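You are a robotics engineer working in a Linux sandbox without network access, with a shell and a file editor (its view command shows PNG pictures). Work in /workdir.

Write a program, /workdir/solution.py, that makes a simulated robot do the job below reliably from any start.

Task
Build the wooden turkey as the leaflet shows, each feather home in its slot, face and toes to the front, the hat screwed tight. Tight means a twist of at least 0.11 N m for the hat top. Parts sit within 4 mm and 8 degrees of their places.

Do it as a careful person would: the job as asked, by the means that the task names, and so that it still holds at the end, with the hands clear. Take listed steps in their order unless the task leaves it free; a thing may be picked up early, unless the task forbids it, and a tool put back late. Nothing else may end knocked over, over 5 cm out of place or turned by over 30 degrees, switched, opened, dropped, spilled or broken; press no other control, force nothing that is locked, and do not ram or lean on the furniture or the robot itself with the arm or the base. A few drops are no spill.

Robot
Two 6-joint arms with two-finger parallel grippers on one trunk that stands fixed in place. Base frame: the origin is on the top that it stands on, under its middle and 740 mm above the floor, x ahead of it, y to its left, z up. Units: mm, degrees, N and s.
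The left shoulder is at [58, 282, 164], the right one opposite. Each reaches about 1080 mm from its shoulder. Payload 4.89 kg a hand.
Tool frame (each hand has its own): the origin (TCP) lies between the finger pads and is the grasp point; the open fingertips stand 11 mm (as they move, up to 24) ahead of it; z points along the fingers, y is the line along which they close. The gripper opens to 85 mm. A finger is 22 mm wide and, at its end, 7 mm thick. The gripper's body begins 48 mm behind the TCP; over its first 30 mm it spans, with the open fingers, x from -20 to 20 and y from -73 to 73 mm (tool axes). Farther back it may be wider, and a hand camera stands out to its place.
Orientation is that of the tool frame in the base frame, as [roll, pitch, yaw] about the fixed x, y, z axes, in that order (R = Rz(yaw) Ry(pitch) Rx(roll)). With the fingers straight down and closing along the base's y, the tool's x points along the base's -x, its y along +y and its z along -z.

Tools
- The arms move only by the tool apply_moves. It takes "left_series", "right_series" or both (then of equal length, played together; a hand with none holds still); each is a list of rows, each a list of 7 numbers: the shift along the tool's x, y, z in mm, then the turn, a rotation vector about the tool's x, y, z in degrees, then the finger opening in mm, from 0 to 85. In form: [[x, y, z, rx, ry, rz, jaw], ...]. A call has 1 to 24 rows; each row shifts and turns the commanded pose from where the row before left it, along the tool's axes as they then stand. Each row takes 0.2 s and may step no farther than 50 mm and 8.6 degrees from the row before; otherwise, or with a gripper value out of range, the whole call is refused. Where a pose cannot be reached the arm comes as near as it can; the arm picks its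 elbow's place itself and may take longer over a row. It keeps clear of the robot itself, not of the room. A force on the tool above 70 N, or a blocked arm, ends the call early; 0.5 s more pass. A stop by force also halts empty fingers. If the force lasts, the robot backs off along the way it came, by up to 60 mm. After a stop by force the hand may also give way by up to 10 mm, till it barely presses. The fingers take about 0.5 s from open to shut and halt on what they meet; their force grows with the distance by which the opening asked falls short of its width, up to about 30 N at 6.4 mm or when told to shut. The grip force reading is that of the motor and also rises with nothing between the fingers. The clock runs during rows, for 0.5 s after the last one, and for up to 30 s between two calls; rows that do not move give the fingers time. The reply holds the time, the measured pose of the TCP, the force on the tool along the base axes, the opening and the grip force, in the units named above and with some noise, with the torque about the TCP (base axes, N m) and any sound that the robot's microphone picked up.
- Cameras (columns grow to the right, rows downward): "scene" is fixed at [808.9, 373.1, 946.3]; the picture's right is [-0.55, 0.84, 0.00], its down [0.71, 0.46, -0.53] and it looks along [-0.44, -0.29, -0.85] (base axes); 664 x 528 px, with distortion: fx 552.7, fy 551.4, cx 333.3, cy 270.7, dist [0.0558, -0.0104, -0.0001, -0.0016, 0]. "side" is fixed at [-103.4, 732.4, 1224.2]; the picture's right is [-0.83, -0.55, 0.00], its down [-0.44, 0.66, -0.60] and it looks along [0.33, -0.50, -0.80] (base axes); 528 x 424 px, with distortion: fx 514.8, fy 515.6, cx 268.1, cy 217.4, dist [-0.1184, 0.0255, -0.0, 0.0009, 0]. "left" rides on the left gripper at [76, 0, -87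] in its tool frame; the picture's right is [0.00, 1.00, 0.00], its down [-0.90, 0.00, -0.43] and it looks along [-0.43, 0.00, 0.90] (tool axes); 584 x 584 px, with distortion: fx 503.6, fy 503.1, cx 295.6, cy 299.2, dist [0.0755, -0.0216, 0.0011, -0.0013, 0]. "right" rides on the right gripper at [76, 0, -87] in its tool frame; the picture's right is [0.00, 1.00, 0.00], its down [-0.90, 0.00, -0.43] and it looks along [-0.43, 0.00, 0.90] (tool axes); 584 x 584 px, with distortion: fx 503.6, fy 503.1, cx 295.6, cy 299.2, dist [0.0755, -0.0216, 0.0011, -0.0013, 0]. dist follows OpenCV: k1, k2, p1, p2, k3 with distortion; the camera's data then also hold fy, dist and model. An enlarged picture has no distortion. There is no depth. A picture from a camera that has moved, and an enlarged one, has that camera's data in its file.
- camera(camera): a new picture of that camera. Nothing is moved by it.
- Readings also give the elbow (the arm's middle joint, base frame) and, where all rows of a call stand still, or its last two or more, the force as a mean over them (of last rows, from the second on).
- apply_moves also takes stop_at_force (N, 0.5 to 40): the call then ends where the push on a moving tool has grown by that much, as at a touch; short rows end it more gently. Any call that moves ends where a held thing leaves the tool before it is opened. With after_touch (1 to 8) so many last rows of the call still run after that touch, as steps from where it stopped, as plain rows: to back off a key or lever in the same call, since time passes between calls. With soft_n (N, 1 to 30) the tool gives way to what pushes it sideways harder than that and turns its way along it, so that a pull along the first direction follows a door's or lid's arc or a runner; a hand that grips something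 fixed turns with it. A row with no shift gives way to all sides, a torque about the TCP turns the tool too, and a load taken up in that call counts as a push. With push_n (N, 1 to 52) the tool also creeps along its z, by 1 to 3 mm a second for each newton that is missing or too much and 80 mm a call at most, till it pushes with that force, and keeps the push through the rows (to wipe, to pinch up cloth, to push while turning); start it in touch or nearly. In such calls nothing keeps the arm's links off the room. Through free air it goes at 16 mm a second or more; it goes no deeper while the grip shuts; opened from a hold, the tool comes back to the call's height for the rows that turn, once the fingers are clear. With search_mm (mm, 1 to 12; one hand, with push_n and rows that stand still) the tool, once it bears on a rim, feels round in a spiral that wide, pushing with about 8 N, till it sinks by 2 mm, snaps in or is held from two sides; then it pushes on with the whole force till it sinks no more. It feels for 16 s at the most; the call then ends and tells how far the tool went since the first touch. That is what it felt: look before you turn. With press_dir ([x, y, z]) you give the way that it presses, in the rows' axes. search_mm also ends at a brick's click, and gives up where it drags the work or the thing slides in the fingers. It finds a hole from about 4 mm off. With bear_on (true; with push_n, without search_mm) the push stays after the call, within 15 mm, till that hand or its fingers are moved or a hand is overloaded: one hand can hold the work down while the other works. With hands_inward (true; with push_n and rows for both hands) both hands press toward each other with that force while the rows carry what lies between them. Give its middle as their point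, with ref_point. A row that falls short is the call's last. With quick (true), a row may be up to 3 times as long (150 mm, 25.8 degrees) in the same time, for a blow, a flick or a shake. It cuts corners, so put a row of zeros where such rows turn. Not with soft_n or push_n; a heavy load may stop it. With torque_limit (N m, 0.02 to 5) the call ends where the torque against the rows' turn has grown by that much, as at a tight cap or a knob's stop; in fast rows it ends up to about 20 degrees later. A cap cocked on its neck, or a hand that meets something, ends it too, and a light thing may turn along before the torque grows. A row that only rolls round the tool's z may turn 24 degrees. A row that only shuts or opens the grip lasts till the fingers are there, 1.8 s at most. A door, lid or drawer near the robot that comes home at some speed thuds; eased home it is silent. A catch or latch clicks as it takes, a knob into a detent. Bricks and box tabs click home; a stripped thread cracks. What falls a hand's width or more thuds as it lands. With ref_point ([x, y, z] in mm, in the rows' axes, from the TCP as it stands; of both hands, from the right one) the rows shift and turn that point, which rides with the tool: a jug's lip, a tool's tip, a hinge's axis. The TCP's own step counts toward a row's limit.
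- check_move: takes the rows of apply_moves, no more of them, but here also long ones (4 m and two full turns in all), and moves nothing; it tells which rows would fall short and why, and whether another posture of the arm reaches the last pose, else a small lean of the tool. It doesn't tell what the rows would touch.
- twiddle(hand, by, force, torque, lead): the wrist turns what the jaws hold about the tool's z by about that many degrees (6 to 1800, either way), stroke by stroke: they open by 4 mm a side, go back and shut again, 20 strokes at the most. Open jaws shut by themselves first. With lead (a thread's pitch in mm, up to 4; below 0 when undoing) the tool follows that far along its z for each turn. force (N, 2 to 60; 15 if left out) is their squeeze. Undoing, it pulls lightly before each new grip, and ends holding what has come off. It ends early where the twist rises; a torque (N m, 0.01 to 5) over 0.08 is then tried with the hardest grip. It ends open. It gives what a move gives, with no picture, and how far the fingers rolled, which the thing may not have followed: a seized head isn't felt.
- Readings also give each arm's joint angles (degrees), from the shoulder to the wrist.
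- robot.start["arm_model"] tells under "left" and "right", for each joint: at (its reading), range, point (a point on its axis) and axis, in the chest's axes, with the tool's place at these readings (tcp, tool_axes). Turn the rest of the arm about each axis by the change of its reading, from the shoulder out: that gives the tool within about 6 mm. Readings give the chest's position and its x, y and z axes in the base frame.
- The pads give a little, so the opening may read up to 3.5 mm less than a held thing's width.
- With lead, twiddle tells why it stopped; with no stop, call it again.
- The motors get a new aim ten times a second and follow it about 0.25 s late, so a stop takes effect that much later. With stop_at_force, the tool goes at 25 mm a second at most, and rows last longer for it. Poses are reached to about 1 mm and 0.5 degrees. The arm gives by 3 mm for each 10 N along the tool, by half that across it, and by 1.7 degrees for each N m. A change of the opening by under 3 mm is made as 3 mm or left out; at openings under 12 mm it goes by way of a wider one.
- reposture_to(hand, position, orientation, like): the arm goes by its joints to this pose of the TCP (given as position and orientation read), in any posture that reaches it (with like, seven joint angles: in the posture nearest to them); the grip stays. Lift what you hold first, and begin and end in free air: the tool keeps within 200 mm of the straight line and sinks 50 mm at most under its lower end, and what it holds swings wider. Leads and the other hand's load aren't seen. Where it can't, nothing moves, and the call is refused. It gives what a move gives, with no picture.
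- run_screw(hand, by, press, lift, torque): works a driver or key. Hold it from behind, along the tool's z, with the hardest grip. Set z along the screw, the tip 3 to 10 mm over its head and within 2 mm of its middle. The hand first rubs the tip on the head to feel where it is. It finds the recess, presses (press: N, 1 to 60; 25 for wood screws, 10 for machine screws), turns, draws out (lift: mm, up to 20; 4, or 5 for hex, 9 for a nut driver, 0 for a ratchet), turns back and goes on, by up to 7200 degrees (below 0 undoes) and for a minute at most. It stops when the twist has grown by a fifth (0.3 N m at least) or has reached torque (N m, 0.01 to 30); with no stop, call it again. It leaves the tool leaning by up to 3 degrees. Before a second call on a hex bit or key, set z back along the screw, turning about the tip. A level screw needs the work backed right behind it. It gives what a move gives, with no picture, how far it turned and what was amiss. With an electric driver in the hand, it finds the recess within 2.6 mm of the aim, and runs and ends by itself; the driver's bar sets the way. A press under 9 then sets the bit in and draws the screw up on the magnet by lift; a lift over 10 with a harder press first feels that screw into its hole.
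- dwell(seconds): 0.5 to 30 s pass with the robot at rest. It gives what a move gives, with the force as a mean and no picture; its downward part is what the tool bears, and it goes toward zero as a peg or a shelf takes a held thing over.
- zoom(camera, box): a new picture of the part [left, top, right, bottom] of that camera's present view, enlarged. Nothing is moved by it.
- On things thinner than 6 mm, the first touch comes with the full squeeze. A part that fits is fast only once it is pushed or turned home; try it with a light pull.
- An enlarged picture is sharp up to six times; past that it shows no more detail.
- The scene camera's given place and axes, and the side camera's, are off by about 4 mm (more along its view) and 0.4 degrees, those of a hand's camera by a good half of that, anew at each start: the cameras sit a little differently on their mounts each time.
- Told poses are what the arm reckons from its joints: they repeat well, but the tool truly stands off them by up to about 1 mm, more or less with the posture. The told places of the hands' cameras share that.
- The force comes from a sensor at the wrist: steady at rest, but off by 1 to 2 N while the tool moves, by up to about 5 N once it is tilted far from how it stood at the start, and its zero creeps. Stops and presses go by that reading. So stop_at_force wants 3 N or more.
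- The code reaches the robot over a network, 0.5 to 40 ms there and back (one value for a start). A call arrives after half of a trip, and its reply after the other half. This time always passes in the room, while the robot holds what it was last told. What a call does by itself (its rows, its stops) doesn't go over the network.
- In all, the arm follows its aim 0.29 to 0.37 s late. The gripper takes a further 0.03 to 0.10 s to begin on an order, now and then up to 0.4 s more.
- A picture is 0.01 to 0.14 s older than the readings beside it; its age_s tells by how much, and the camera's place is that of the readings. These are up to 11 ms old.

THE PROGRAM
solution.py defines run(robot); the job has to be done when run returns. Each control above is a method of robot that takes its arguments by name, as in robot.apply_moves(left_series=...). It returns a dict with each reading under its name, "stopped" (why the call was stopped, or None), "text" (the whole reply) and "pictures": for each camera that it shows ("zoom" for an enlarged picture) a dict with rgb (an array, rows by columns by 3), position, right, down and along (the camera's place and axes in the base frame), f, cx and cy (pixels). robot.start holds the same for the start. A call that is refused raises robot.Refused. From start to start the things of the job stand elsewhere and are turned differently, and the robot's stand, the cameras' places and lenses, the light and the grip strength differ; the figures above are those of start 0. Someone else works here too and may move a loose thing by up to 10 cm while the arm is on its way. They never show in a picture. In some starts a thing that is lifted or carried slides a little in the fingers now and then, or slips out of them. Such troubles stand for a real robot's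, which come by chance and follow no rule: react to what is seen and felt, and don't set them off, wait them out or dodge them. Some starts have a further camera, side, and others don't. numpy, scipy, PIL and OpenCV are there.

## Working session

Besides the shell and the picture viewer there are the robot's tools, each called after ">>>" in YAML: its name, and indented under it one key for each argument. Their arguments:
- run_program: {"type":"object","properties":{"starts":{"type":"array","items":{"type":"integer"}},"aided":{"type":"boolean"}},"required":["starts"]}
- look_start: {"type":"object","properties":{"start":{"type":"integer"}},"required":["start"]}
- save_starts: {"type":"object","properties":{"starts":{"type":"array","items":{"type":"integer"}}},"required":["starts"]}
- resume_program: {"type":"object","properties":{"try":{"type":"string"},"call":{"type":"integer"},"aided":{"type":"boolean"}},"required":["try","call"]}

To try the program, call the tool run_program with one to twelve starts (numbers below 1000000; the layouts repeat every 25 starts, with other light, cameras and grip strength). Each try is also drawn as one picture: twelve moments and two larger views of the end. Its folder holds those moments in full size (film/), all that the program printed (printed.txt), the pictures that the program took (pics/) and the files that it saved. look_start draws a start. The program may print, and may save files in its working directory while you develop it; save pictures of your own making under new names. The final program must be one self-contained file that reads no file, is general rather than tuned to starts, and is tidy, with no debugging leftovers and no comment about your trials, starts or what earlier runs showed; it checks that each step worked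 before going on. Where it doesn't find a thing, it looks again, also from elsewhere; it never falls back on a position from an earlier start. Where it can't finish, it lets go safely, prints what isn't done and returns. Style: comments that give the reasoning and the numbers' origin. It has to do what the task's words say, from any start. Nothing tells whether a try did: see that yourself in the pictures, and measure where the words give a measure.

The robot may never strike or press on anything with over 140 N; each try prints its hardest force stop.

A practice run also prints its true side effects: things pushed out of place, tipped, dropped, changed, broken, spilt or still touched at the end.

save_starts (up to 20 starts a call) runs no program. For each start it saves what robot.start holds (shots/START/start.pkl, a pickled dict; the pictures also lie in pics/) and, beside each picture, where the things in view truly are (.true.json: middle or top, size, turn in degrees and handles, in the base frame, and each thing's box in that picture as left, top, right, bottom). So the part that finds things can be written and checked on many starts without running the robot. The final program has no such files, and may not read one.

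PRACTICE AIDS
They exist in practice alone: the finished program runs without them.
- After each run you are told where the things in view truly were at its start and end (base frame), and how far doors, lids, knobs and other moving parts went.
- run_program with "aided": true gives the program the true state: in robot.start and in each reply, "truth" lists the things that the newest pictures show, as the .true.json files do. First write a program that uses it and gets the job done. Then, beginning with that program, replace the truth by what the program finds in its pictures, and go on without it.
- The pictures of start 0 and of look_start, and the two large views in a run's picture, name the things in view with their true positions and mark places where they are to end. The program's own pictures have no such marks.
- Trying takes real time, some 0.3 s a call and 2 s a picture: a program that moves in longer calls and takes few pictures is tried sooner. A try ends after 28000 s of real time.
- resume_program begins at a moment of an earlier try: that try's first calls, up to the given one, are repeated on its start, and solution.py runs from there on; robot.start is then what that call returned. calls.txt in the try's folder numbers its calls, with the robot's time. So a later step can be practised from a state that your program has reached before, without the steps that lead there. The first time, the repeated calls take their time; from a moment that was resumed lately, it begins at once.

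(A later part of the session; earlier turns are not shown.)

```bash
cd /workdir && cat src/k_job.py
```

```text
# ---------------------------------------------------------------- getting about and looking

# Camera places and targets that show the left half of the table; the right arm takes their
# mirror images. The hand stays well above the cards, which are the tallest things at 265 mm.
SURVEY = [((400, 250, 640), (230, 280, 0), 0), ((260, 130, 600), (480, 170, 0), 0),
          ((200, 120, 600), (60, 190, 0), -60), ((330, 300, 620), (520, 480, 0), 0),
          ((420, 330, 620), (250, 560, 0), 0)]
ABOVE_ALL = 330.0


def load_lumps(arm):
    return apply(arm.load.local, shape_lumps(arm.load.kind.shape)) if arm.load else NO_LUMPS


class Worker:
    """Takes the hands about the table, and keeps the scene up to date with their cameras."""

    def __init__(self, robot):
        self.rig, self.scene = Rig(robot), Scene()
        self.arms = list(self.rig.arms.values())
        self.surveys = 0

    def idle(self, arm):
        return self.rig.arms[other(arm.hand)]

    def way(self, arm, goal, thorough=True):
        room = Room(arm.hand, self.scene.obstacles([arm.load]), self.idle(arm).joints)
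        openings = {arm.opening, arm.opening if arm.load else arm.jaw}
        lumps = np.vstack([gripper_lumps(opening, 10) for opening in openings])
        margins, spreads = (ON_THE_WAY, (8, 15, 25, 35)) if thorough else (ON_THE_WAY[:1], (15,))
        ways = (route(room, [*arm.trail, arm.joints], goal, lumps, load_lumps(arm), margin, spreads, self.scene.dice)
                for margin in margins)
        return next((way for way in ways if way is not None), None)

    def has_room(self, arm, postures):
        room = Room(arm.hand, self.scene.obstacles([arm.load]))
        return room.slack(postures, gripper_lumps(OPEN, 12), load_lumps(arm)) > 5

    def go(self, arm, way):
        poses = []
        for a, b in zip(way, way[1:]):
            poses += poses[-1:] * 2 + by_joints(arm.hand, a, b)  # it halts at each corner
        arm.trail.extend(way)
        self.rig.move(arm, poses)

    def park(self, arm, keep_free):
        """Parks an arm up to 50 mm clear of the balls keep_free. Tells whether that worked."""
        spots = np.array(PARKED)
        gaps = np.minimum(ball_gap(robot_balls(arm.hand, spots)[0], keep_free), 50)
        free = self.has_room(arm, spots) & (gaps > SELF_MARGIN)
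        # An arm that is turned toward the middle is soon in the way again.
        order = np.lexsort((travel(spots - arm.joints) + 15 * np.maximum(spots[:, 0], 0), -gaps))
        spots = spots[order[free[order]]]
        for spot, thorough in chain(product(spots, [False]), product(spots[:1], [True])):
            way = self.way(arm, spot, thorough)
            if way is not None:
                self.go(arm, way)
                return True
        return False

    def travel(self, arm, pose, then=(), sight=np.zeros((0, 4))):
        """Takes a hand to a pose, with the other arm out of the way of that and of the poses then."""
        postures = postures_for(arm.hand, [pose, *then])
        if postures is None:
            raise Setback(f"the {arm.hand} arm cannot reach there")
        idle = self.idle(arm)
        keep_free = np.vstack([*robot_balls(arm.hand, postures)[0], sight])
        for attempt in range(3):
            if attempt == 2:  # the arms may each stand in the other's way
                self.park(arm, robot_balls(idle.hand, np.array([idle.joints, *PARKED[:5]]))[0].reshape(-1, 4))
            passed = robot_balls(arm.hand, np.linspace(arm.joints, postures[0], 6))[0].reshape(-1, 4)
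            for needed in [np.vstack([keep_free, passed])] * (attempt > 0) + [keep_free]:
                is_clear = attempt == 0 and ball_gap(idle.balls, needed) > 40 and idle.pose[2, 3] > ABOVE_ALL
                if is_clear or self.park(idle, needed):
                    break
            way = self.way(arm, postures[0]) if ball_gap(idle.balls, keep_free) > SELF_MARGIN else None
            if way is not None:
                return self.go(arm, way)
        raise Setback(f"the {arm.hand} arm finds no free way")

    def survey(self, arm):
        """Views of an arm's half of the table; a later survey takes them from somewhat other places."""
        views = []
        for eye, target, heading in SURVEY:
            for spread in (min(self.surveys // 2, 2) * 50, 0):
                pose = looking(eye + self.scene.dice.normal(0, spread, 3) * [1, 1, 0], target, heading)
                pose = pose if arm.hand == "left" else MIRROR @ pose @ MIRROR
                posture = inverse(arm.hand, pose)
                if posture is not None and self.has_room(arm, [posture])[0]:
                    self.travel(arm, pose)
                    views.append(self.rig.look(arm))
                    break
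        self.surveys += 1
        return views

    def look_down_on(self, point, size, earlier=(), best_lean=0):
        """A whole and an enlarged view of a place from above all things, from elsewhere than the earlier views."""
        eyes = np.array([view.pose[:3, 3] for view in earlier] + [np.full(3, 1e4)])
        screens = [(shape, inv(pose)) for shape, pose in self.scene.screens()
                   if shape.distance(apply(inv(pose), point)) > 30]
        options = []
        for arm, heading, lean in product(self.arms, range(0, 360, 30), (5, 20, 35, 48)):
            pose = aimed_at(point, (ABOVE_ALL + 130 - point[2]) / math.cos(math.radians(lean)), heading, lean)
            posture = inverse(arm.hand, pose)
            if posture is not None:
                eye = apply(pose, CAMERA_AT)
                sight = beads(point + [0, 0, 25], eye, 12, 20)[:-4]
                hidden = sum(shape.hides(apply(back, eye), apply(back, point[None] + [0, 0, 5]))[0]
                             for shape, back in screens)
                own = np.vstack([MAST, arm_balls(arm.hand, posture)[0][0, :WRIST_BALL + 5]])
                hidden += (ball_gap(own, sight) < 0) + 0.5 * bool(arm.load)
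                alike = np.exp(-np.linalg.norm(eyes - eye, axis=1) / 120).sum()
                # An arm that reaches far into the other one's half hems that one in.
                across = max(-pose[1, 3] if arm.hand == "left" else pose[1, 3], 0)
                cost = (5 * hidden + 3 * alike + (across / 200) ** 2 + abs(lean - best_lean) / 20
                        + strain(posture[None]) + travel(posture - arm.joints) / 2000 + 0.3 * self.scene.dice.random())
                options.append((cost, arm, pose, posture, sight))
        for _, arm, pose, posture, sight in sorted(options, key=lambda option: option[0]):
            if self.has_room(arm, [posture])[0]:
                self.travel(arm, pose, sight=sight)
                return [self.rig.look(arm), self.rig.look(arm, point + block(*[(-size, size)] * 2, (0, 1)))]
        return []

    def find(self, thing, views, region):
        """Searches the views for a thing, and adds views of the likeliest places till it is sure."""
        shape, closer = thing.kind.shape, []
        for looks in range(4):
            if thing.fallen:
                fit = self.scene.search_fallen(thing, views + closer, region)
            else:
                fit = self.scene.search(thing, views + closer, region, most=4 + 2 * looks)
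            # How a fallen thing lies shows only in slanting views from two sides.
            if fit.pose is None or looks == 3 or fit.match > SURE and looks >= 2 * thing.fallen:
                break
            middle = apply(fit.pose, shape.middle)
            closer += self.look_down_on(middle, shape.radius + 40, closer[::2], 35 * thing.fallen)
        found = fit.match > (FOUND_FALLEN if thing.fallen else FOUND)
        if found:
            thing.put(settled(shape, fit.pose))
        return found

    def look_round(self):
        for arm in self.arms:
            self.rig.glide(arm, shift(z=max(450 - arm.pose[2, 3], 0)) @ arm.pose, ROW_SHIFT)
        views = []
        for arm in self.arms:
            own = self.survey(arm)
            self.rig.calibrate(arm, own)
            views += own
        self.scene.region = table_bounds(views)
        for thing in self.scene.loose:
            self.find(thing, views, TABLE)
        for rack in self.scene.racks:
            if not rack.missing:
                self.scene.sort_feathers(rack, views)
```

```bash
cd /workdir && cat src/l_build.py
```

```text
# ---------------------------------------------------------------- building

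HOME = 3.3  # a part that stops farther out of its seat than this has not gone in; 4 mm are allowed
TIGHT = 0.16  # N m; the 0.11 that is asked, and a margin for the torque reading's noise of 0.02
LEAD = 1.0  # the stud's thread is M6
SHOWING = shift(440, 110, 470) @ DOWN  # where the left hand holds a thing up to the right one's camera
PATIENCE = 20  # so many tries are spent on one part


class Builder(Worker):

    def __init__(self, robot):
        super().__init__(robot)
        self.steps = turkey(self.scene.stand)
        self.sought = set()  # what has been looked for since the last part went in
        self.roomy = np.eye(4)  # the stand's pose when the room round it was last weighed up
        self.slides = 0
        self.presses = 0  # how often the part on the post has been pressed down
        self.inspected = False

    def open_seats(self):
        """The seats that are still empty, step by step."""
        filled = {thing.built for thing in self.scene.things}
        steps = [[seat for seat in step if seat.name not in filled] for step in self.steps]
        return [step for step in steps if step]

    # Looking at the work

    def check_site(self, arm, thing):
        """Looks at a thing that is about to be touched, and at what stands round it."""
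        views, before = [self.rig.look(arm)], thing.pose
        # With a tilted grip, the camera may see only a corner of what the hand is over.
        look = self.scene.follow if self.scene.share_seen(thing.base, views[0]) > 0.15 else self.scene.may_be_there
        if not look(thing.base, views):
            thing.base.missing = True
            raise Setback(f"the {thing.base.kind.name} is not where it was")
        if max(gap(before, thing.pose)) > 12:
            thing.missing = thing.fallen  # it may also lie otherwise than it seemed
            raise Setback(f"the {thing.base.kind.name} has been moved")
        for stray in self.scene.strays(views[0], [thing.base, *self.sought]):
            stray.missing = True
            raise Setback(f"the {stray.kind.name} is not where it was")
        return views

    def show(self, arm):
        """Lets the other hand look from the side at how a thing has slid and turned between the pads."""
        thing, viewer = arm.load, self.idle(arm)
        flip = np.eye(4) if arm.hand == "left" else MIRROR
        self.travel(arm, flip @ SHOWING @ flip)
        self.travel(viewer, flip @ aimed_at(apply(SHOWING, [0, 0, 40]), 300, 90, 70) @ flip)
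        if gap(arm.pose, flip @ SHOWING @ flip)[0] > 20:
            raise Setback("the arms were in each other's way")
        fingers = Shape(gripper_solids(arm.opening)[:4])
        nearby = np.vstack([thing.corners, apply(arm.pose, block((-38, 38), (0,), (-25, 55)))])
        views = [self.rig.look(viewer, nearby, masked=False)]
        # With the fingers measured in the same picture, the errors of the two arms cancel.
        tool = fit_pose(fingers, arm.pose, views, [1.5, 0.1, 1.5, 0.1, 0.3, 0.1], [(thing.kind.shape, thing.pose)]).pose
        shape, screens = thing.kind.shape, [(fingers, tool)]

        def weighed(start):
            fit = fit_pose(shape, start, views, [4, 0.05, 4, 0.1, 6, 0.1], screens, frame=tool)
            # A round outline fits nearly anywhere in a cluttered room; a slip of 25 mm or 120 degrees halves the odds.
            slip = np.divide(gap(tool, fit.pose @ arm.grip.tool), (25, 120))
            return replace(fit, match=self.scene.scored(thing, fit, views).match / (1 + slip @ slip))

        turned = (tool @ turn(y=angle) @ inv(arm.grip.tool) for angle in range(-90, 91, 9))
        starts = [slide_onto_edges(shape, pose, views, screens, 15, tool @ turn(x=90), (-3, 0, 3)) for pose in turned]
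        fit = best_of(map(weighed, [tool @ thing.local, *starts]))
        if fit.match > GONE:
            thing.local = inv(tool) @ fit.pose
        arm.unsure = False

    def sight(self, arm, seat):
        """Measures the held thing and its seat in the same pictures, so that the camera's errors cancel."""
        thing, carrier = arm.load, seat.carrier
        views = self.check_site(arm, carrier) if carrier else [self.rig.look(arm)]
        mouth = apply(seat.at(seat.entry), thing.kind.shape.middle * [1, 1, 0] + block((-25, 25), (-25, 25), (0,)))
        views.append(self.rig.look(arm, np.vstack([thing.corners, mouth])))
        # One camera tells badly how far off a thing is and how it leans, so these are taken from the grip.
        doubt = [0.6, 0.5, 0.05, 0.6, 0.1, 0.7] if thing.kind in FEATHERS else [2, 0.5, 0.01, 0.05, 0.05, 3]
        fit = fit_pose(thing.kind.shape, thing.pose, views, doubt, self.scene.screens([thing]), 3.0, 0.2, arm.pose)
        if arm.tries == 1 and (fit.match < 0.25 or gap(fit.pose, thing.pose)[0] > 3.5):
            arm.unsure = True
            raise Setback(f"the {thing.kind.name} has shifted in the fingers")
        thing.put(fit.pose, arm)
        if carrier:
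            fit = fit_pose(carrier.kind.shape, carrier.pose, views, [3, 3, 0.3, 0.1, 0.1, 1.5],
                           self.scene.screens([carrier]), 2.5, 0.2)
            carrier.put(fit.pose)

    def confirm(self, thing, seat, views, within=HOME):
        """Tells whether the views show a thing in a seat, and notes whether it is home, within so many mm."""
        heights = np.arange(0, seat.entry + 1, 5)
        fit = self.scene.in_seat(thing, [seat.at(height) for height in heights[:4]], views)
        if fit.match < SURE:
            fit = self.scene.in_seat(thing, [seat.at(height) for height in heights], views)
        if fit.match > FOUND:
            height = seat.height_of(fit.pose)
            thing.put(seat.at(0 if height < within else height), seat.carrier)
            thing.built = seat.name if height < within and (thing.built or not seat.screwed) else None
        return fit.match > FOUND

    def look_for(self, thing):
        """Looks for a thing where it was, then round about there, then all over the table."""
        self.sought.add(thing)
        scene, shape = self.scene, thing.kind.shape
        if thing.base.local is not None:
            views = self.look_down_on(thing.middle, shape.radius + NUDGE / 2, best_lean=45 if thing.carrier else 0)
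            if thing.carrier:
                seat = Seat(thing.kind, thing.carrier, thing.local)
                seat = next((seat for step in self.steps for seat in step if seat.kind is thing.kind
                             and gap(seat.at(0), thing.pose)[0] < 5), seat)
                if scene.follow(thing.base, views[:1]) and self.confirm(thing, seat, views):
                    return
            elif not thing.fallen and scene.follow(thing, views):
                return
            thing.built, thing.fallen = None, thing in scene.feathers or thing in scene.parts.values()
            if self.find(thing, views, thing.middle[:2] + [[-2 * NUDGE], [2 * NUDGE]]):
                return
        views = [view for arm in self.arms for view in self.survey(arm)]
        if self.find(thing, views, TABLE) and thing in scene.racks:
            scene.sort_feathers(thing, views)

    # Taking and putting

    def back_out(self, arm):
        """Notes what the fingers have lost, and leaves a tight place by the way the hand came in."""
        if arm.load and arm.width < arm.load_width - 3:
            thing, arm.load = arm.load, None
            thing.put(on_table(*thing.middle[:2]) @ thing.kind.rests[-1])
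            thing.missing = thing.fallen = True
            self.sought.discard(thing)
            self.rig.set_jaw(arm, OPEN)
        if arm.way_out:
            out, clear = arm.way_out
            self.rig.glide(arm, shift(*out * max((clear - arm.pose)[:3, 3] @ out, 0)) @ arm.pose)
            arm.way_out = None

    def reach(self, plan):
        """Brings the open fingers close above a thing, looking from higher up and again from there."""
        arm, thing, grip, rig = plan.arm, plan.thing, plan.grip, self.rig
        arm.jaw, way, kind = plan.opening, way_to_grip(thing, grip), thing.kind
        arm.misses += [way[0], way[0] @ turn(z=180)]
        self.travel(arm, way[-1], way[:1])
        arm.way_out = thing.out, way[-1]
        views = self.check_site(arm, thing)
        if thing.carrier in self.scene.racks:
            self.scene.sort_feathers(thing.carrier, views)
            thing.missing = self.scene.in_seat(thing, [thing.pose], views).match < GONE
            if thing.missing or thing.kind is not kind:
                raise Setback(f"the {kind.name} is not in that hole")
        tips = apply(thing.pose @ grip.tool, np.vstack(pad_solids(plan.opening))) @ thing.out
        height = min((thing.corners @ thing.out).max() - tips.min() + 10, HOVER)
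        rig.glide(arm, shift(*height * thing.out) @ thing.pose @ grip.tool)
        self.check_site(arm, thing)

    def enclose(self, plan):
        """Brings the open fingers round a thing."""
        self.reach(plan)
        if self.rig.feel(plan.arm, plan.thing.pose @ plan.grip.tool) > 3:
            plan.thing.missing = True
            raise Setback(f"the fingers met something on their way to the {plan.thing.kind.name}")

    def grasp(self, plan):
        self.enclose(plan)
        self.rig.set_jaw(plan.arm, 0)
        if abs(plan.arm.width - plan.grip.width) > 4:
            self.rig.set_jaw(plan.arm, plan.opening)
            plan.thing.missing = True
            raise Setback(f"the fingers missed the {plan.thing.kind.name}")
        plan.arm.misses.clear()

    def pick(self, plan):
        arm, thing = plan.arm, plan.thing
        self.grasp(plan)
        arm.load, arm.grip, arm.load_width, arm.tries = thing, plan.grip, arm.width, 0
        arm.unsure = plan.seat.carrier is not None and (thing.fallen or plan.grip.cost >= POOR)
        thing.carrier, thing.local = arm, inv(plan.grip.tool)
        self.back_out(arm)

    def slide(self, plan):
        """Drags the stand over the table."""
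        arm, stand = plan.arm, plan.thing
        self.roomy, self.slides = np.eye(4), self.slides + 1
        self.grasp(plan)
        # It takes some 11 N; much more means that the stand has met something.
        self.rig.feel(arm, plan.seat.at(0) @ plan.grip.tool, 30)
        stand.put(settled(STAND.shape, arm.pose @ inv(plan.grip.tool)))
        stand.missing = True
        self.rig.set_jaw(arm, plan.opening)

    def press_down(self, plan):
        """Frees a part that hangs cocked on the post; the fingertips meet its high side first."""
        self.reach(plan)
        plan.thing.missing = True
        self.rig.feel(plan.arm, shift(z=-10) @ plan.thing.pose @ plan.grip.tool, 2 * PUSH)

    def drag(self, plan):
        """Draws a thing over the table; the pads' rubber holds it better than the table does."""
        arm, thing = plan.arm, plan.thing
        step = (plan.seat.at(0) - thing.pose)[:3, 3]
        self.reach(plan)
        thing.missing = True
        self.rig.feel(arm, shift(z=-8) @ thing.pose @ plan.grip.tool)
        self.rig.press(arm, straight(arm.pose, shift(*step) @ arm.pose, 5.0), Z)
        thing.local = shift(*step) @ thing.pose

    def sink(self, arm, seat, height):
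        """Lowers the held thing into its seat, down to that height if it can. Returns where it ended."""
        def push(force, start=None):
            left = seat.height_of(arm.load.pose) - height
            if left > 1:  # a thing that can be taken all the way is pushed till it bears
                goal = shift(*-(left + (0 if height else 4)) * seat.out) @ (arm.pose if start is None else start)
                self.rig.feel(arm, goal, force, start)
            return seat.height_of(arm.load.pose)

        out = push(TOUCH, seat.at(seat.height_of(arm.load.pose)) @ inv(arm.load.local))
        # A feather would turn in the fingers rather than slide over the rim.
        for rim in seat.rims if seat.name and seat.kind not in FEATHERS else ():
            # The hat's thread begins 3.5 mm inside it; there it stops till it is turned.
            if rim - (1.7 if seat.screwed else 3.5) < out < rim + 3.5:
                self.rig.press(arm, [arm.pose] * 2, seat.out, search_mm=3)
                out = push(TOUCH)
        return push(PUSH) if out < seat.rims[-1] - 3.5 and not seat.screwed else out

    def insert(self, arm, seat):
        thing, rig = arm.load, self.rig
        arm.tries += 1

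        def tool_at(height):
            return seat.at(height) @ inv(thing.local)

        sweep = [tool_at(0) @ turn(z=roll) for roll in (-70, 70) if seat.screwed]
        self.travel(arm, tool_at(seat.entry + STAND_OFF), [tool_at(seat.spare), *sweep])
        arm.way_out = seat.out, tool_at(seat.entry + STAND_OFF)
        for height in (12, 9):
            self.sight(arm, seat)
            tool = inv(thing.local)
            release = Planner(self.scene, [arm]).release_height(arm.hand, thing, tool, arm.load_width, seat, 0)
            if release is None or postures_at(arm.hand, seat, tool) is None:
                raise Setback(f"there is no room to put in the {thing.kind.name} as it is held")
            rig.glide(arm, tool_at(seat.entry + height))
        out = self.sink(arm, seat, release[0])
        if out > (seat.entry - 1.7 if seat.screwed else seat.spare + HOME) or arm.width < arm.load_width - 3:
            arm.unsure = True
            raise Setback(f"the {thing.kind.name} did not go in")
        arm.load = None
        thing.put(seat.at(0), seat.carrier)
        thing.missing = True
        # What is not set down squarely on its foot may roll or topple.
        squarely = thing.kind not in FEATHERS and not thing.fallen and seat.pose[2, 2] > 0.9
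        thing.fallen = not (seat.carrier or squarely)
        if seat.screwed:
            return self.screw(arm, thing, seat)
        rig.set_jaw(arm, arm.load_width + LET_GO)
        self.back_out(arm)
        if seat.carrier:
            # Seen from the end, heights tell badly. What was felt to go home need only still be there;
            # what seems to sit high gets another look from the side.
            views = self.check_site(arm, thing) + [rig.look(arm, thing.corners)]
            self.confirm(thing, seat, views, 3 * HOME if abs(out) < HOME else HOME)
            thing.missing = seat.height_of(thing.pose) > 1 or thing.missing

    def screw(self, arm, hat, seat):
        """Screws down the hat, round which the fingers stand, till it holds the twist."""
        hat.missing = True
        for _ in range(6):  # the thread is some 6 turns long
            self.rig.twiddle(arm, 900, TIGHT, LEAD)
            views = self.check_site(arm, hat) + [self.rig.look(arm, hat.corners)]
            if not self.confirm(hat, seat, views, 1.5 * HOME):
                hat.missing = True
                raise Setback("the hat has come off the stud")
            if self.rig.holds_twist(arm, TIGHT - 0.02):
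                if seat.height_of(hat.pose) < HOME:
                    hat.built = seat.name
                    return self.back_out(arm)
                self.rig.twiddle(arm, -360, TIGHT * 2, -LEAD)  # it binds too early: free it and start anew
        raise Setback("the hat does not get tight")

    # The job

    def inspect(self):
        """Looks the finished turkey over; what is not in its seat any more counts as missing."""
        scene = self.scene
        views = self.look_down_on(scene.stand.middle, 170)
        scene.follow(scene.stand, views[:1])
        for thing in scene.riders(scene.stand):
            if scene.shows_well(thing, views[0]):
                thing.missing = scene.in_seat(thing, [thing.pose], views).match < GONE
        self.inspected = True

    def advance(self, whim):
        """Does the next thing that the job calls for. Tells whether all is done."""
        scene = self.scene
        for arm in self.arms:
            self.back_out(arm)
        if not self.surveys:
            self.look_round()
        wanted = [seat.kind for step in self.open_seats()[:1] for seat in step]
        due = [thing for thing in scene.things if thing.kind in wanted]
        needed = [scene.stand, *due, *(thing.base for thing in due)]
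        for thing in scene.things:
            if thing.missing and (thing in needed or thing not in self.sought):
                self.look_for(thing)
        if scene.stand.missing:
            raise Setback("the stand is not to be seen")
        if not self.open_seats():
            done = self.inspected
            if not done:
                self.inspect()
            return done
        step, planner = self.open_seats()[0], Planner(scene, self.arms, whim)
        holder = next((arm for arm in self.arms if arm.load), None)
        slide = None
        if not holder and step[0].kind in FEATHERS and self.slides < 4 and max(gap(self.roomy, scene.stand.pose)) > 5:
            slide, self.roomy = planner.slide_for_room(), scene.stand.pose
        if holder:
            self.put_down(holder, planner, step)
        elif slide:
            self.slide(slide)
        else:
            self.fetch(planner, step)
        return False

    def put_down(self, arm, planner, seats):
        """Takes the held thing to one of the seats, or else to where it can be gripped anew."""
        thing = arm.load
        if arm.unsure:
            self.show(arm)
        choices = chain([seat.turns() for seat in seats if seat.kind is thing.kind and arm.tries < 4],
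                        planner.stops_for(thing) if arm.tries < 7 else [],
                        *(planner.spots_for(thing, rest) for rest in thing.kind.rests[::-1]))
        seat = next(filter(None, (planner.seat_for_load(arm, choice) for choice in choices)), None)
        if seat is None:
            raise Setback(f"there is no place to put the {thing.kind.name}")
        self.insert(arm, seat)

    def fetch(self, planner, step):
        """Takes a part to one of the step's seats, if need be by way of a stop."""
        def parts(seat):
            return [thing for thing in self.scene.known()
                    if thing.kind is seat.kind and not (thing.built or thing.missing or thing.base.missing)]

        def plans():
            for worst, seat in product((POOR, math.inf), step):
                # How the square hole of a part is turned shows well only once it stands upright.
                ready = [thing for thing in parts(seat) if thing.kind in FEATHERS or thing.pose[2, 2] > 0.9]
                yield planner.best(ready, seat.turns(), worst)
                for thing in parts(seat):
                    yield planner.by_way_of(thing, planner.stops_for(thing), seat.turns(), worst)
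            for thing in (thing for seat in step for thing in parts(seat) if not thing.carrier):
                yield from planner.ways_out_of_corner(thing)

        for thing in parts(step[0]) if step[0].kind not in FEATHERS else ():
            if thing.carrier and step[0].screwed:
                if plan := planner.best([thing], step):
                    self.enclose(plan)
                    return self.screw(plan.arm, thing, step[0])
            elif thing.carrier and self.presses < 2 and (plan := planner.press_on(thing)):
                self.presses += 1
                return self.press_down(plan)
        plan = next(filter(None, plans()), None)
        if plan is None:
            for thing in parts(step[0]):
                if not thing.carrier and (plan := planner.drag_out(thing)):
                    return self.drag(plan)
                thing.missing = True  # it may lie otherwise than it seemed
            for arm in self.arms:
                arm.misses.clear()  # with nothing else left, the grips that were given up get another chance
            raise Setback(f"there is no way yet to mount the {step[0].name}")
        self.presses = 0
        self.pick(plan)
        if plan.arm.unsure:
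            self.show(plan.arm)
        self.insert(plan.arm, plan.seat)

    def build(self):
        """Works till the turkey is finished, or one part has used up its tries."""
        tries, fewest = 0, math.inf
        while tries < PATIENCE:
            try:
                if self.advance(whim=0.7 * tries):
                    return
            except (Setback, ValueError) as setback:  # a picture that shows next to nothing may break a fit
                print(f"Trying again: {setback}.")
            left = sum(map(len, self.open_seats()))
            tries += 1
            if left < fewest:
                tries, fewest = 0, left
                self.sought.clear()

    def leave(self):
        """Sets down what is still held, and takes both hands up and away."""
        for arm in self.arms:
            for whim in range(PATIENCE):
                with suppress(Setback):
                    self.back_out(arm)
                    if arm.load:
                        self.put_down(arm, Planner(self.scene, self.arms, whim), [])
            with suppress(Setback):
                self.back_out(arm)
                self.park(arm, self.idle(arm).balls)


def run(robot):
    builder = Builder(robot)
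    builder.build()
    builder.leave()
    left = [seat.name for step in builder.open_seats() for seat in step]
    print("Not done: " + ", ".join(left) + "." if left else "The turkey is built and its hat is tight.")
```

```bash
cd /workdir && cat src/j_plan.py
```

```text
# ---------------------------------------------------------------- choosing grips

HOVER = 100.0  # from this far above its grip, a thing is in the middle of the hand's picture
LET_GO = 6  # by this much the fingers open to let go of a thing in its seat
STAND_OFF = 50.0  # from this far, the camera sees a seat past the thing that is to go there
POOR = 3.0  # a grip that costs this much leaves the thing's pose in doubt, and is a last resort
SHORT_GRIP = 0.5  # the cost of a grip on only the last 12 mm of a feather
ASTRIDE = 15  # with this opening the fingertips pass the post on both sides
ROOMY = 10.0  # a way with this much slack stays free whatever a later, closer look shows


@dataclass(eq=False)
class Grip:
    tool: np.ndarray  # the tool's pose in the thing's frame
    point: tuple  # of the thing, between the pads
    width: float
    cost: float


def grips_at(point, width, past, yaws, cost=0.0, tilts=range(-180, 180, 15)):
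    """Grips from the top, turned by yaws and then tilted about the line along which the fingers close.

    The fingertips reach past the point by so many mm."""
    return [Grip(shift(*point) @ turn(z=yaw) @ turn(y=tilt) @ DOWN @ shift(z=past - finger_reach(width)),
                 point, width, cost + (tilt / 42) ** 2) for yaw in yaws for tilt in tilts]


@lru_cache(None)
def grips_of(kind):
    if kind in FEATHERS:
        width, _, top = kind.shape.high
        # With the short grip, the gripper's knuckles stay above the row of feathers behind.
        # A grip by the edges leaves more ways for the wrist, but does not set the faces straight.
        return (grips_at((0, 0, top - 14), 8, 14, (0, 180))
                + grips_at((0, 0, top - 6), 8, 6, (0, 180), SHORT_GRIP, (0,))
                + grips_at((0, 0, QUILL + 0.71 * (top - QUILL)), 2 * width, 6, (90, 270), POOR)
                + grips_at((0, 0, QUILL - 12), 10, 4, (90, 270), 2 * POOR, (-90, 90)))
    all_round = range(0, 360, 30)
    return {
        # By the post the stand can be dragged but hardly turned; it serves once feathers are in the hub.
        STAND: grips_at((0, 45, 75), 64, 12, (0, 180)) + grips_at((0, POST_Y, 50), 10, 10, (90, 270), POOR),
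        # Held by heel and inner toes, the feet cannot tip when they meet the post; held by their sides, they can.
        FEET: grips_at((0, -12, 6), 56.5, 5, (0, 180)) + grips_at((0, -7, 6), 55, 5, (90, 270), POOR),
        BODY: grips_at((0, 0, 28), 58, 10, all_round),
        # Wings that have fallen against something may offer no more than the rim of one plate.
        WINGS: grips_at((0, 0, 44), 28, 7, (0, 180)) + grips_at((0, 0, 38), 78, 10, (90, 270), 2.0)
        + [grip for x, y in product((-35, 35), (-12, 12)) for grip in grips_at((x, y, 18), 8, 6, (90, 270), POOR)],
        COLLAR: grips_at((0, 0, 9), 32, 7, all_round),
        # The fingers keep away from the beak and the eyes as far as they can.
        HEAD: grips_at((0, 0, 18), 42, 8, (65, 90, 115, 245, 270, 295))
        + grips_at((0, 0, 18), 42, 8, (45, 135, 225, 315), POOR) + grips_at((0, -6, 17), 54, 8, (0, 180), 2 * POOR),
        BRIM: grips_at((0, 0, 5), 52, 3.5, all_round),
        HAT: grips_at((0, 0, 8), 32, 4, all_round)}[kind]


def grips_on(thing):
    """The grips that come from above and close sideways, lifted as far as the table asks."""
    pose, grips = thing.pose, []
    flat = np.min(thing.kind.shape.high - thing.kind.shape.low) <= 10
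    for grip in grips_of(thing.kind):
        tool = pose @ grip.tool
        if abs(tool[2, 1]) < 0.7 and tool[2, 2] < -0.45:
            lowest = apply(tool, np.vstack(pad_solids(grip.width)))[:, 2].min()
            cost = grip.cost + (math.degrees(math.acos(min(-tool[2, 2], 1))) / 42) ** 2 + (tool[2, 1] / 0.4) ** 2
            # A flat thing may have fallen on another one; then the fingertips reach only just past its middle.
            for floor, extra in [(0.8, 0)] + [(max(apply(pose, grip.point)[2] - 2, 0.8), 1)] * bool(flat and thing.fallen):
                lifted = shift(z=max(floor - lowest, 0)) @ tool
                grips.append(replace(grip, tool=inv(pose) @ lifted, cost=cost + extra))
    return grips


@dataclass(eq=False)
class Seat:
    """A place for a thing, which goes in by sinking along the z of pose."""
    kind: Kind
    carrier: Thing  # None stands for the table
    pose: np.ndarray  # of the thing when it is home, in the carrier's frame
    rims: tuple = (0.0,)  # how far out of home it may catch on its way in, the farthest first
    spare: float = 0.0  # how far out of home it may be let go
    name: str = None  # only the turkey's seats have one

    @property
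    def entry(self):
        return self.rims[0]

    @property
    def screwed(self):
        return self.name is not None and self.kind is HAT

    def turns(self):
        """The ways in which the thing fits this seat."""
        return [replace(self, pose=self.pose @ turn(z=yaw)) for yaw in range(0, 360, max(self.kind.period, 30))]

    def at(self, height):
        return self.carrier.pose @ self.pose @ shift(z=height) if self.carrier else shift(z=height) @ self.pose

    @property
    def out(self):
        return (self.at(1) - self.at(0))[:3, 3]

    def height_of(self, pose):
        return (pose - self.at(0))[:3, 3] @ self.out


def turkey(stand):
    """The leaflet's steps in their order; each is a list of seats."""
    steps = []
    for rack, row in ((LONG_RACK, BACK_ROW), (SHORT_RACK, FRONT_ROW)):
        kinds = FAN[rack]
        angles = 18 * (np.arange(len(kinds)) - (len(kinds) - 1) / 2)
        # From the outside in, so that the camera has room on the inner side.
        steps.append([Seat(kinds[index], stand, slot_pose(row, angles[index]) @ shift(z=-SLOT_DEPTH), (SLOT_DEPTH,),
                           name=f"{kinds[index].name} in slot {index + 1}")
                      for index in np.argsort(-abs(angles), kind="stable")])
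    height = BASE_TOP
    for kind, hole, rise in ((FEET, 0, 10), (BODY, 0, 56), (WINGS, 40, 8), (COLLAR, 0, 14), (HEAD, 0, 36),
                             (BRIM, 0, 8), (HAT, 0, 0)):
        rims = tuple(top - height for top in (STUD_TOP, SHOULDER_TOP) if top > height)
        # The gripper's palm cannot follow far down the post. A part may slide the rest of its way
        # once the post is 12 mm up its hole.
        spare = 0.0 if kind is HAT else rims[-1] - 12
        steps.append([Seat(kind, stand, shift(0, POST_Y, height - hole), rims, spare, kind.name)])
        height += rise
    return steps


@dataclass(eq=False)
class Plan:
    arm: Arm
    thing: Thing
    grip: Grip
    seat: Seat
    cost: float
    opening: int = OPEN  # on the way to the grip


def postures_for(hand, poses):
    postures = [inverse(hand, pose) for pose in poses]
    return None if any(posture is None for posture in postures) else np.array(postures)


def strain(postures):
    """A cost for postures near the joints' ends, where a small correction may not be possible."""
    return np.sum(np.maximum(0, 1 - np.minimum(postures - JOINT_LOW, JOINT_HIGH - postures).min(0) / 12) ** 2) * 4


def miss_cost(arm, tool):
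    """A pose at which the hand has failed costs more, and after three failures it is given up."""
    failures = sum(max(gap(miss, tool)) < 12 for miss in arm.misses)
    return POOR / 2 * failures if failures < 3 else math.inf


def way_to_grip(thing, grip):
    """Tool poses from the grip out to where the hand hovers."""
    tool = thing.pose @ grip.tool
    return [shift(*height * thing.out) @ tool for height in np.linspace(0, HOVER, 11)]


def heights_to(seat):
    """How far out of its home a thing is on its way there: finely where it may be let go."""
    top = seat.entry + STAND_OFF
    return np.r_[np.arange(top, seat.spare + 3, -8), np.linspace(seat.spare, 0, 1 + math.ceil(seat.spare / 4))]


def postures_at(hand, seat, tool):
    """The postures in and before a seat, with the tool so in the thing's frame; None if there are none."""
    poses = [seat.at(height) @ tool for height in (seat.spare, seat.entry + STAND_OFF)]
    sight = unit(apply(inv(poses[1]) @ seat.at(seat.entry), np.zeros(3)) - CAMERA_AT) @ turn(y=-CAMERA_LEAN)[:3, 2]
    seen = seat.carrier is None or sight > math.cos(math.radians(36))  # about the picture's edge
    postures = postures_for(hand, poses) if poses[0][2, 2] < -0.15 and seen else None
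    # For screwing, the tool has to stand upright, and the wrist needs room for strokes of 130 degrees.
    if postures is not None and seat.screwed and (poses[0][2, 2] > -0.998 or abs(postures[0, 5]) > 70):
        return None
    return postures


def slide_cost(slide):
    """A slide within 45 mm and 25 degrees, which leaves the stand about where it was, comes before all others."""
    shares = math.hypot(*slide[:2]) / 45, abs(slide[2]) / 25
    return max(*shares, 1), sum(shares)


class Planner:
    """Finds out which arm can take a thing to a seat, and how.

    Costs are blurred by up to whim, so that a new try need not repeat one that went wrong."""

    def __init__(self, scene, arms, whim=0.0):
        self.scene, self.arms = scene, arms
        self.luck = lru_cache(None)(lambda *key: whim * scene.dice.random())
        self.room = lru_cache(None)(lambda hand, *but: Room(hand, scene.obstacles(but)))
        self.parked = {}
        for hand in HANDS:
            free = self.room(hand).slack(PARKED, gripper_lumps(OPEN, 12)) > 5
            self.parked[hand] = robot_balls(hand, np.array(PARKED)[free])[0]

    def slack(self, room, poses, *openings, lumps=NO_LUMPS):
        """The slack at each pose of a way, with the other arm parked where it hinders least."""
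        postures = [inverse(room.hand, pose) for pose in poses]
        postures = np.array(list(takewhile(lambda posture: posture is not None, postures)))
        slack = np.full(len(poses), -np.inf)
        if len(postures):
            balls = robot_balls(room.hand, postures[[0, -1]])[0].reshape(-1, 4)
            apart = ball_gap(balls, self.parked[other(room.hand)]).max(initial=-1) - SELF_MARGIN
            lumps = np.vstack([lumps, *(gripper_lumps(opening, 4) for opening in openings)])
            slack[:len(postures)] = np.minimum(room.slack(postures, lumps), apart)
        return slack

    def opening_for(self, hand, thing, grip):
        """The opening with which the fingers get to the grip, and their slack; None if none does."""
        poses = way_to_grip(thing, grip)
        openings = (min(round(grip.width + extra), OPEN) for extra in (20, 12, 7))
        opening = next((opening for opening in openings if all(
            self.slack(self.room(hand), some, opening).min() >= AT_WORK for some in (poses[:1], poses))), None)
        if opening is None or not self.comes_alone(hand, thing, grip):
            return None
        return opening, self.slack(self.room(hand, thing), poses[1:4], opening).min()

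    def comes_alone(self, hand, thing, grip):
        """Whether the fingers pinch nothing else, and nothing is caught as they lift the thing."""
        poses, room = way_to_grip(thing, grip), self.room(hand, thing, thing.carrier)
        if self.slack(room, poses, lumps=pinch_lumps(round(grip.width))).min() < (0 if thing.fallen else AT_WORK):
            return False
        load = apply(inv(grip.tool), shape_lumps(thing.kind.shape))
        return thing.fallen or thing.kind is STAND or self.slack(room, poses[1:], lumps=load).min() >= AT_WORK

    def release_height(self, hand, thing, tool, width, seat, least=AT_WORK):
        """How near home the gripper can bring the thing, and its slack so far; None if not near enough."""
        heights, room = heights_to(seat), self.room(hand, thing, *self.scene.riders(thing))
        openings = round(width), min(round(width + LET_GO), OPEN)
        poses = [seat.at(height) @ tool for height in heights]
        last = np.argmax(heights <= seat.spare)
        if self.slack(room, poses[last:last + 1], *openings)[0] < least:
            return None
        slack = np.minimum.accumulate(self.slack(room, poses, *openings))
        return (heights[max(np.sum(slack >= AT_WORK) - 1, last)], slack[last]) if slack[last] >= least else None

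    def best(self, things, seats, worst=math.inf):
        """The cheapest plan that takes one of the things to one of the seats, with a grip under the worst cost."""
        plans = []
        for thing in things:
            for grip, arm in product(grips_on(thing), self.arms):
                cost = grip.cost + miss_cost(arm, thing.pose @ grip.tool)
                pick = postures_for(arm.hand, way_to_grip(thing, grip)[::10]) if cost < worst else None
                if pick is None:
                    continue
                cost += self.luck(arm) + self.luck(grip) + strain(pick) + travel(pick[1] - arm.joints) / 2000
                for seat in seats:
                    place = postures_at(arm.hand, seat, grip.tool)
                    if place is not None:
                        onward = strain(place) + travel(place[1] - pick[1]) / 2000
                        plans.append(Plan(arm, thing, grip, seat, cost + onward))
        good, openings = [], {}
        for plan in sorted(plans, key=lambda plan: plan.cost):
            if len(good) > 7 or any(plan.cost > earlier.cost for earlier in good):
                break
            hand, grip = plan.arm.hand, plan.grip
            if (hand, grip) not in openings:
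                openings[hand, grip] = self.opening_for(hand, plan.thing, grip)
            opening = openings[hand, grip]
            release = opening and self.release_height(hand, plan.thing, grip.tool, grip.width, plan.seat)
            if release:
                plan.opening = opening[0]
                plan.cost += min(release[0] / 20, 1) + 2 / opening[1] + 1 / release[1]
                good.append(plan)
        return min(good, key=lambda plan: plan.cost, default=None)

    def seat_for_load(self, arm, seats):
        """The nearest of the seats that the thing in the hand can go to as it is held, or None."""
        tool, options = inv(arm.load.local), []
        for seat in seats:
            place = postures_at(arm.hand, seat, tool)
            if place is not None:
                options.append((strain(place) + travel(place[1] - arm.joints) / 2000 + self.luck(seat), seat))
        for _, seat in sorted(options, key=lambda option: option[0]):
            if self.release_height(arm.hand, arm.load, tool, arm.load_width, seat, least=0.0):
                return seat
        return None

    def stops_for(self, thing):
        """Places at which a thing can wait upright, each with its turns: free rack holes, or spots on the table."""
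        if thing.kind not in FEATHERS:
            return self.spots_for(thing, np.eye(4))
        holes = [Seat(thing.kind, rack, shift(*place, RACK_FLOOR), (RACK_TOP - RACK_FLOOR,))
                 for rack in self.scene.racks if not rack.missing for place in RACK_PLACES[rack.kind]]
        return [hole.turns() for hole in holes if all(
            gap(hole.pose, rider.local)[0] > 15 for rider in self.scene.riders(hole.carrier) if rider is not thing)]

    def spots_for(self, thing, rest):
        """Free spots on the table for a thing that lies so, each with its turns."""
        spots = table_grid(self.scene.region + [[90], [-90]], 35, 10).reshape(-1, 3)
        room, centred = self.scene.room_at(spots, [thing]), shift(*-apply(rest, thing.kind.shape.middle)[:2]) @ rest
        # Best is a roomy spot that both arms reach well.
        merit = np.minimum(room, 110) - np.linalg.norm(spots[:, :2] - (380, 0), axis=1) / 8
        stops = []
        while len(stops) < 6 and np.any(room > thing.kind.shape.radius + 25):
            spot = spots[np.argmax(np.where(room > thing.kind.shape.radius + 25, merit, -np.inf))]
            room[np.linalg.norm(spots - spot, axis=1) < 130] = 0
            stops.append([Seat(thing.kind, None, on_table(*spot[:2], yaw) @ centred) for yaw in range(0, 360, 45)])
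        return stops

    def by_way_of(self, thing, stops, seats, worst=math.inf):
        """A plan that takes a thing to a stop from which it can be taken on to one of the seats, or None."""
        for stop in filter(lambda stop: self.best([thing], stop), stops):
            useful = [seat for seat in stop if self.best([Thing(thing.kind, seat.pose, seat.carrier)], seats, worst)]
            plan = self.best([thing], useful)
            if plan:
                return plan
        return None

    def ways_out_of_corner(self, thing):
        """Plans, or None, that set a fallen thing upright; else lay it so that the next grip can; else anyhow."""
        upright = self.stops_for(thing)
        yield from (self.best([thing], stop) for stop in upright)
        lying = [stop for rest in thing.kind.rests[1:] for stop in self.spots_for(thing, rest)[:2]]
        self.scene.dice.shuffle(lying)
        yield self.by_way_of(thing, lying, [seat for stop in upright[:3] for seat in stop])
        yield from (self.best([thing], stop) for stop in lying)

    def press_on(self, thing):
        """A plan that sets two fingertips on a part, one on each side of the post; or None."""
        grips = grips_at((0, 0, thing.kind.shape.high[2]), ASTRIDE, 0, range(0, 360, 90), tilts=(0, -40, 40))
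        for grip, arm in sorted(product(grips, self.arms), key=lambda pair: pair[0].cost + self.luck(*pair)):
            if self.slack(self.room(arm.hand, thing), way_to_grip(thing, grip), ASTRIDE).min() >= AT_WORK:
                return Plan(arm, thing, grip, None, grip.cost, ASTRIDE)
        return None

    def drag_out(self, thing):
        """A plan that draws a thing into the open under the shut fingertips; or None."""
        def room_after(step):
            points = np.vstack([thing.corners + step + height * Z for height in (0, HOVER / 2, HOVER)])
            outside = np.abs(points[:, :2] - np.clip(points[:, :2], *self.scene.region)).max()
            return self.scene.room_at(points, [thing]).min() - outside

        steps = [apply(turn(z=heading), 50 * X) for heading in range(0, 360, 20)]
        steps = [step for step in steps if min(room_after(step / 4), room_after(step / 2)) > room_after(0) - 1]
        points = apply(thing.pose, np.array(list({grip.point for grip in grips_of(thing.kind)}), float))
        thickness = np.min(thing.kind.shape.high - thing.kind.shape.low)
        points[:, 2] = np.minimum(points[:, 2] + thickness, thing.corners[:, 2].max())
        grips = [replace(grip, tool=inv(thing.pose) @ grip.tool,
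                         cost=grip.cost + np.linalg.norm(point - thing.middle) / 30)
                 for point in points for grip in grips_at(point, 0, 0, range(0, 360, 45), tilts=range(-60, 61, 30))]
        costs = {(grip, arm): grip.cost + self.luck(grip, arm) + miss_cost(arm, thing.pose @ grip.tool)
                 for grip, arm in product(grips, self.arms)}
        for step in sorted(steps, key=lambda step: 10 * self.scene.dice.random() - room_after(step))[:4]:
            for grip, arm in sorted(costs, key=costs.get):
                way = way_to_grip(thing, grip)
                way = way[::3] + [shift(*share * step) @ pose for share in (0.5, 1) for pose in way[::5]]
                if self.slack(self.room(arm.hand, thing), way, 0).min() >= AT_WORK:
                    return Plan(arm, thing, grip, Seat(thing.kind, None, shift(*step) @ thing.pose), grip.cost, 0)
        return None

    def ease_of(self, pose):
        """The slack, up to ROOMY, that the arms have with the stand at this pose.

        The shoulders have to swing past the long feathers, which must not hang over the waiting parts
        either; and in their slots the short feathers leave no choice of grip."""
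        back_row, front_row = turkey(Thing(STAND, pose))[:2]
        fan = np.vstack([apply(seat.at(0), LONG_SHAPE.corners[0]) for seat in back_row])
        ease = min(ball_gap(with_radii(fan, 5), SHOULDER_SWEEP), ROOMY)
        for thing in self.scene.known():
            if thing.carrier is self.scene.racks[1] or thing in self.scene.parts.values():
                away, own = (np.linalg.norm((points - thing.middle)[:, :2], axis=1) for points in (fan, thing.corners))
                ease = min(ease, away.min() - own.max() - 4)
        gone = [self.scene.stand, *self.scene.riders(self.scene.stand), *self.scene.riders(self.scene.racks[0])]
        for seat in front_row:
            if ease < AT_WORK or any(thing.built == seat.name for thing in gone):
                continue
            ways = [[seat.at(height) @ grip.tool for height in np.linspace(0, seat.entry + STAND_OFF + ROOMY, 4)]
                    for grip in grips_of(seat.kind) if grip.cost == SHORT_GRIP]
            ease = min(ease, max(self.slack(self.room(hand, *gone), way, 14).min() for hand in HANDS for way in ways))
        return ease

    def slide_for_room(self):
        """A plan that slides the stand the least way that gives the arms room; None if it had best stay."""
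        stand, scene = self.scene.stand, self.scene
        best, least = None, max(self.ease_of(stand.pose) + 3, AT_WORK)
        rim = np.vstack([beads(a, b, 0, 12)[:, :3] for a, b in pairwise(STAND_RIM)])
        steps = np.arange(-90, 91, 15)
        for x, y, yaw in sorted(product(steps, steps, range(-48, 49, 12)), key=slide_cost):
            if least > ROOMY:
                break
            way = np.array([shift(share * x, share * y) @ stand.pose @ turn(z=share * yaw) for share in (0.3, 0.6, 1)])
            points = placed(way, rim).reshape(-1, 3)
            off_table = np.any(points[:, :2] != np.clip(points[:, :2], *scene.region))
            if off_table or scene.room_at(points, [stand, *scene.riders(stand)]).min() < 8:
                continue
            ease = self.ease_of(way[-1])
            plan = self.best([stand], [Seat(STAND, None, way[-1])]) if ease >= min(least, ROOMY) else None
            if plan:
                best, least = plan, ease + 3
        return best
```

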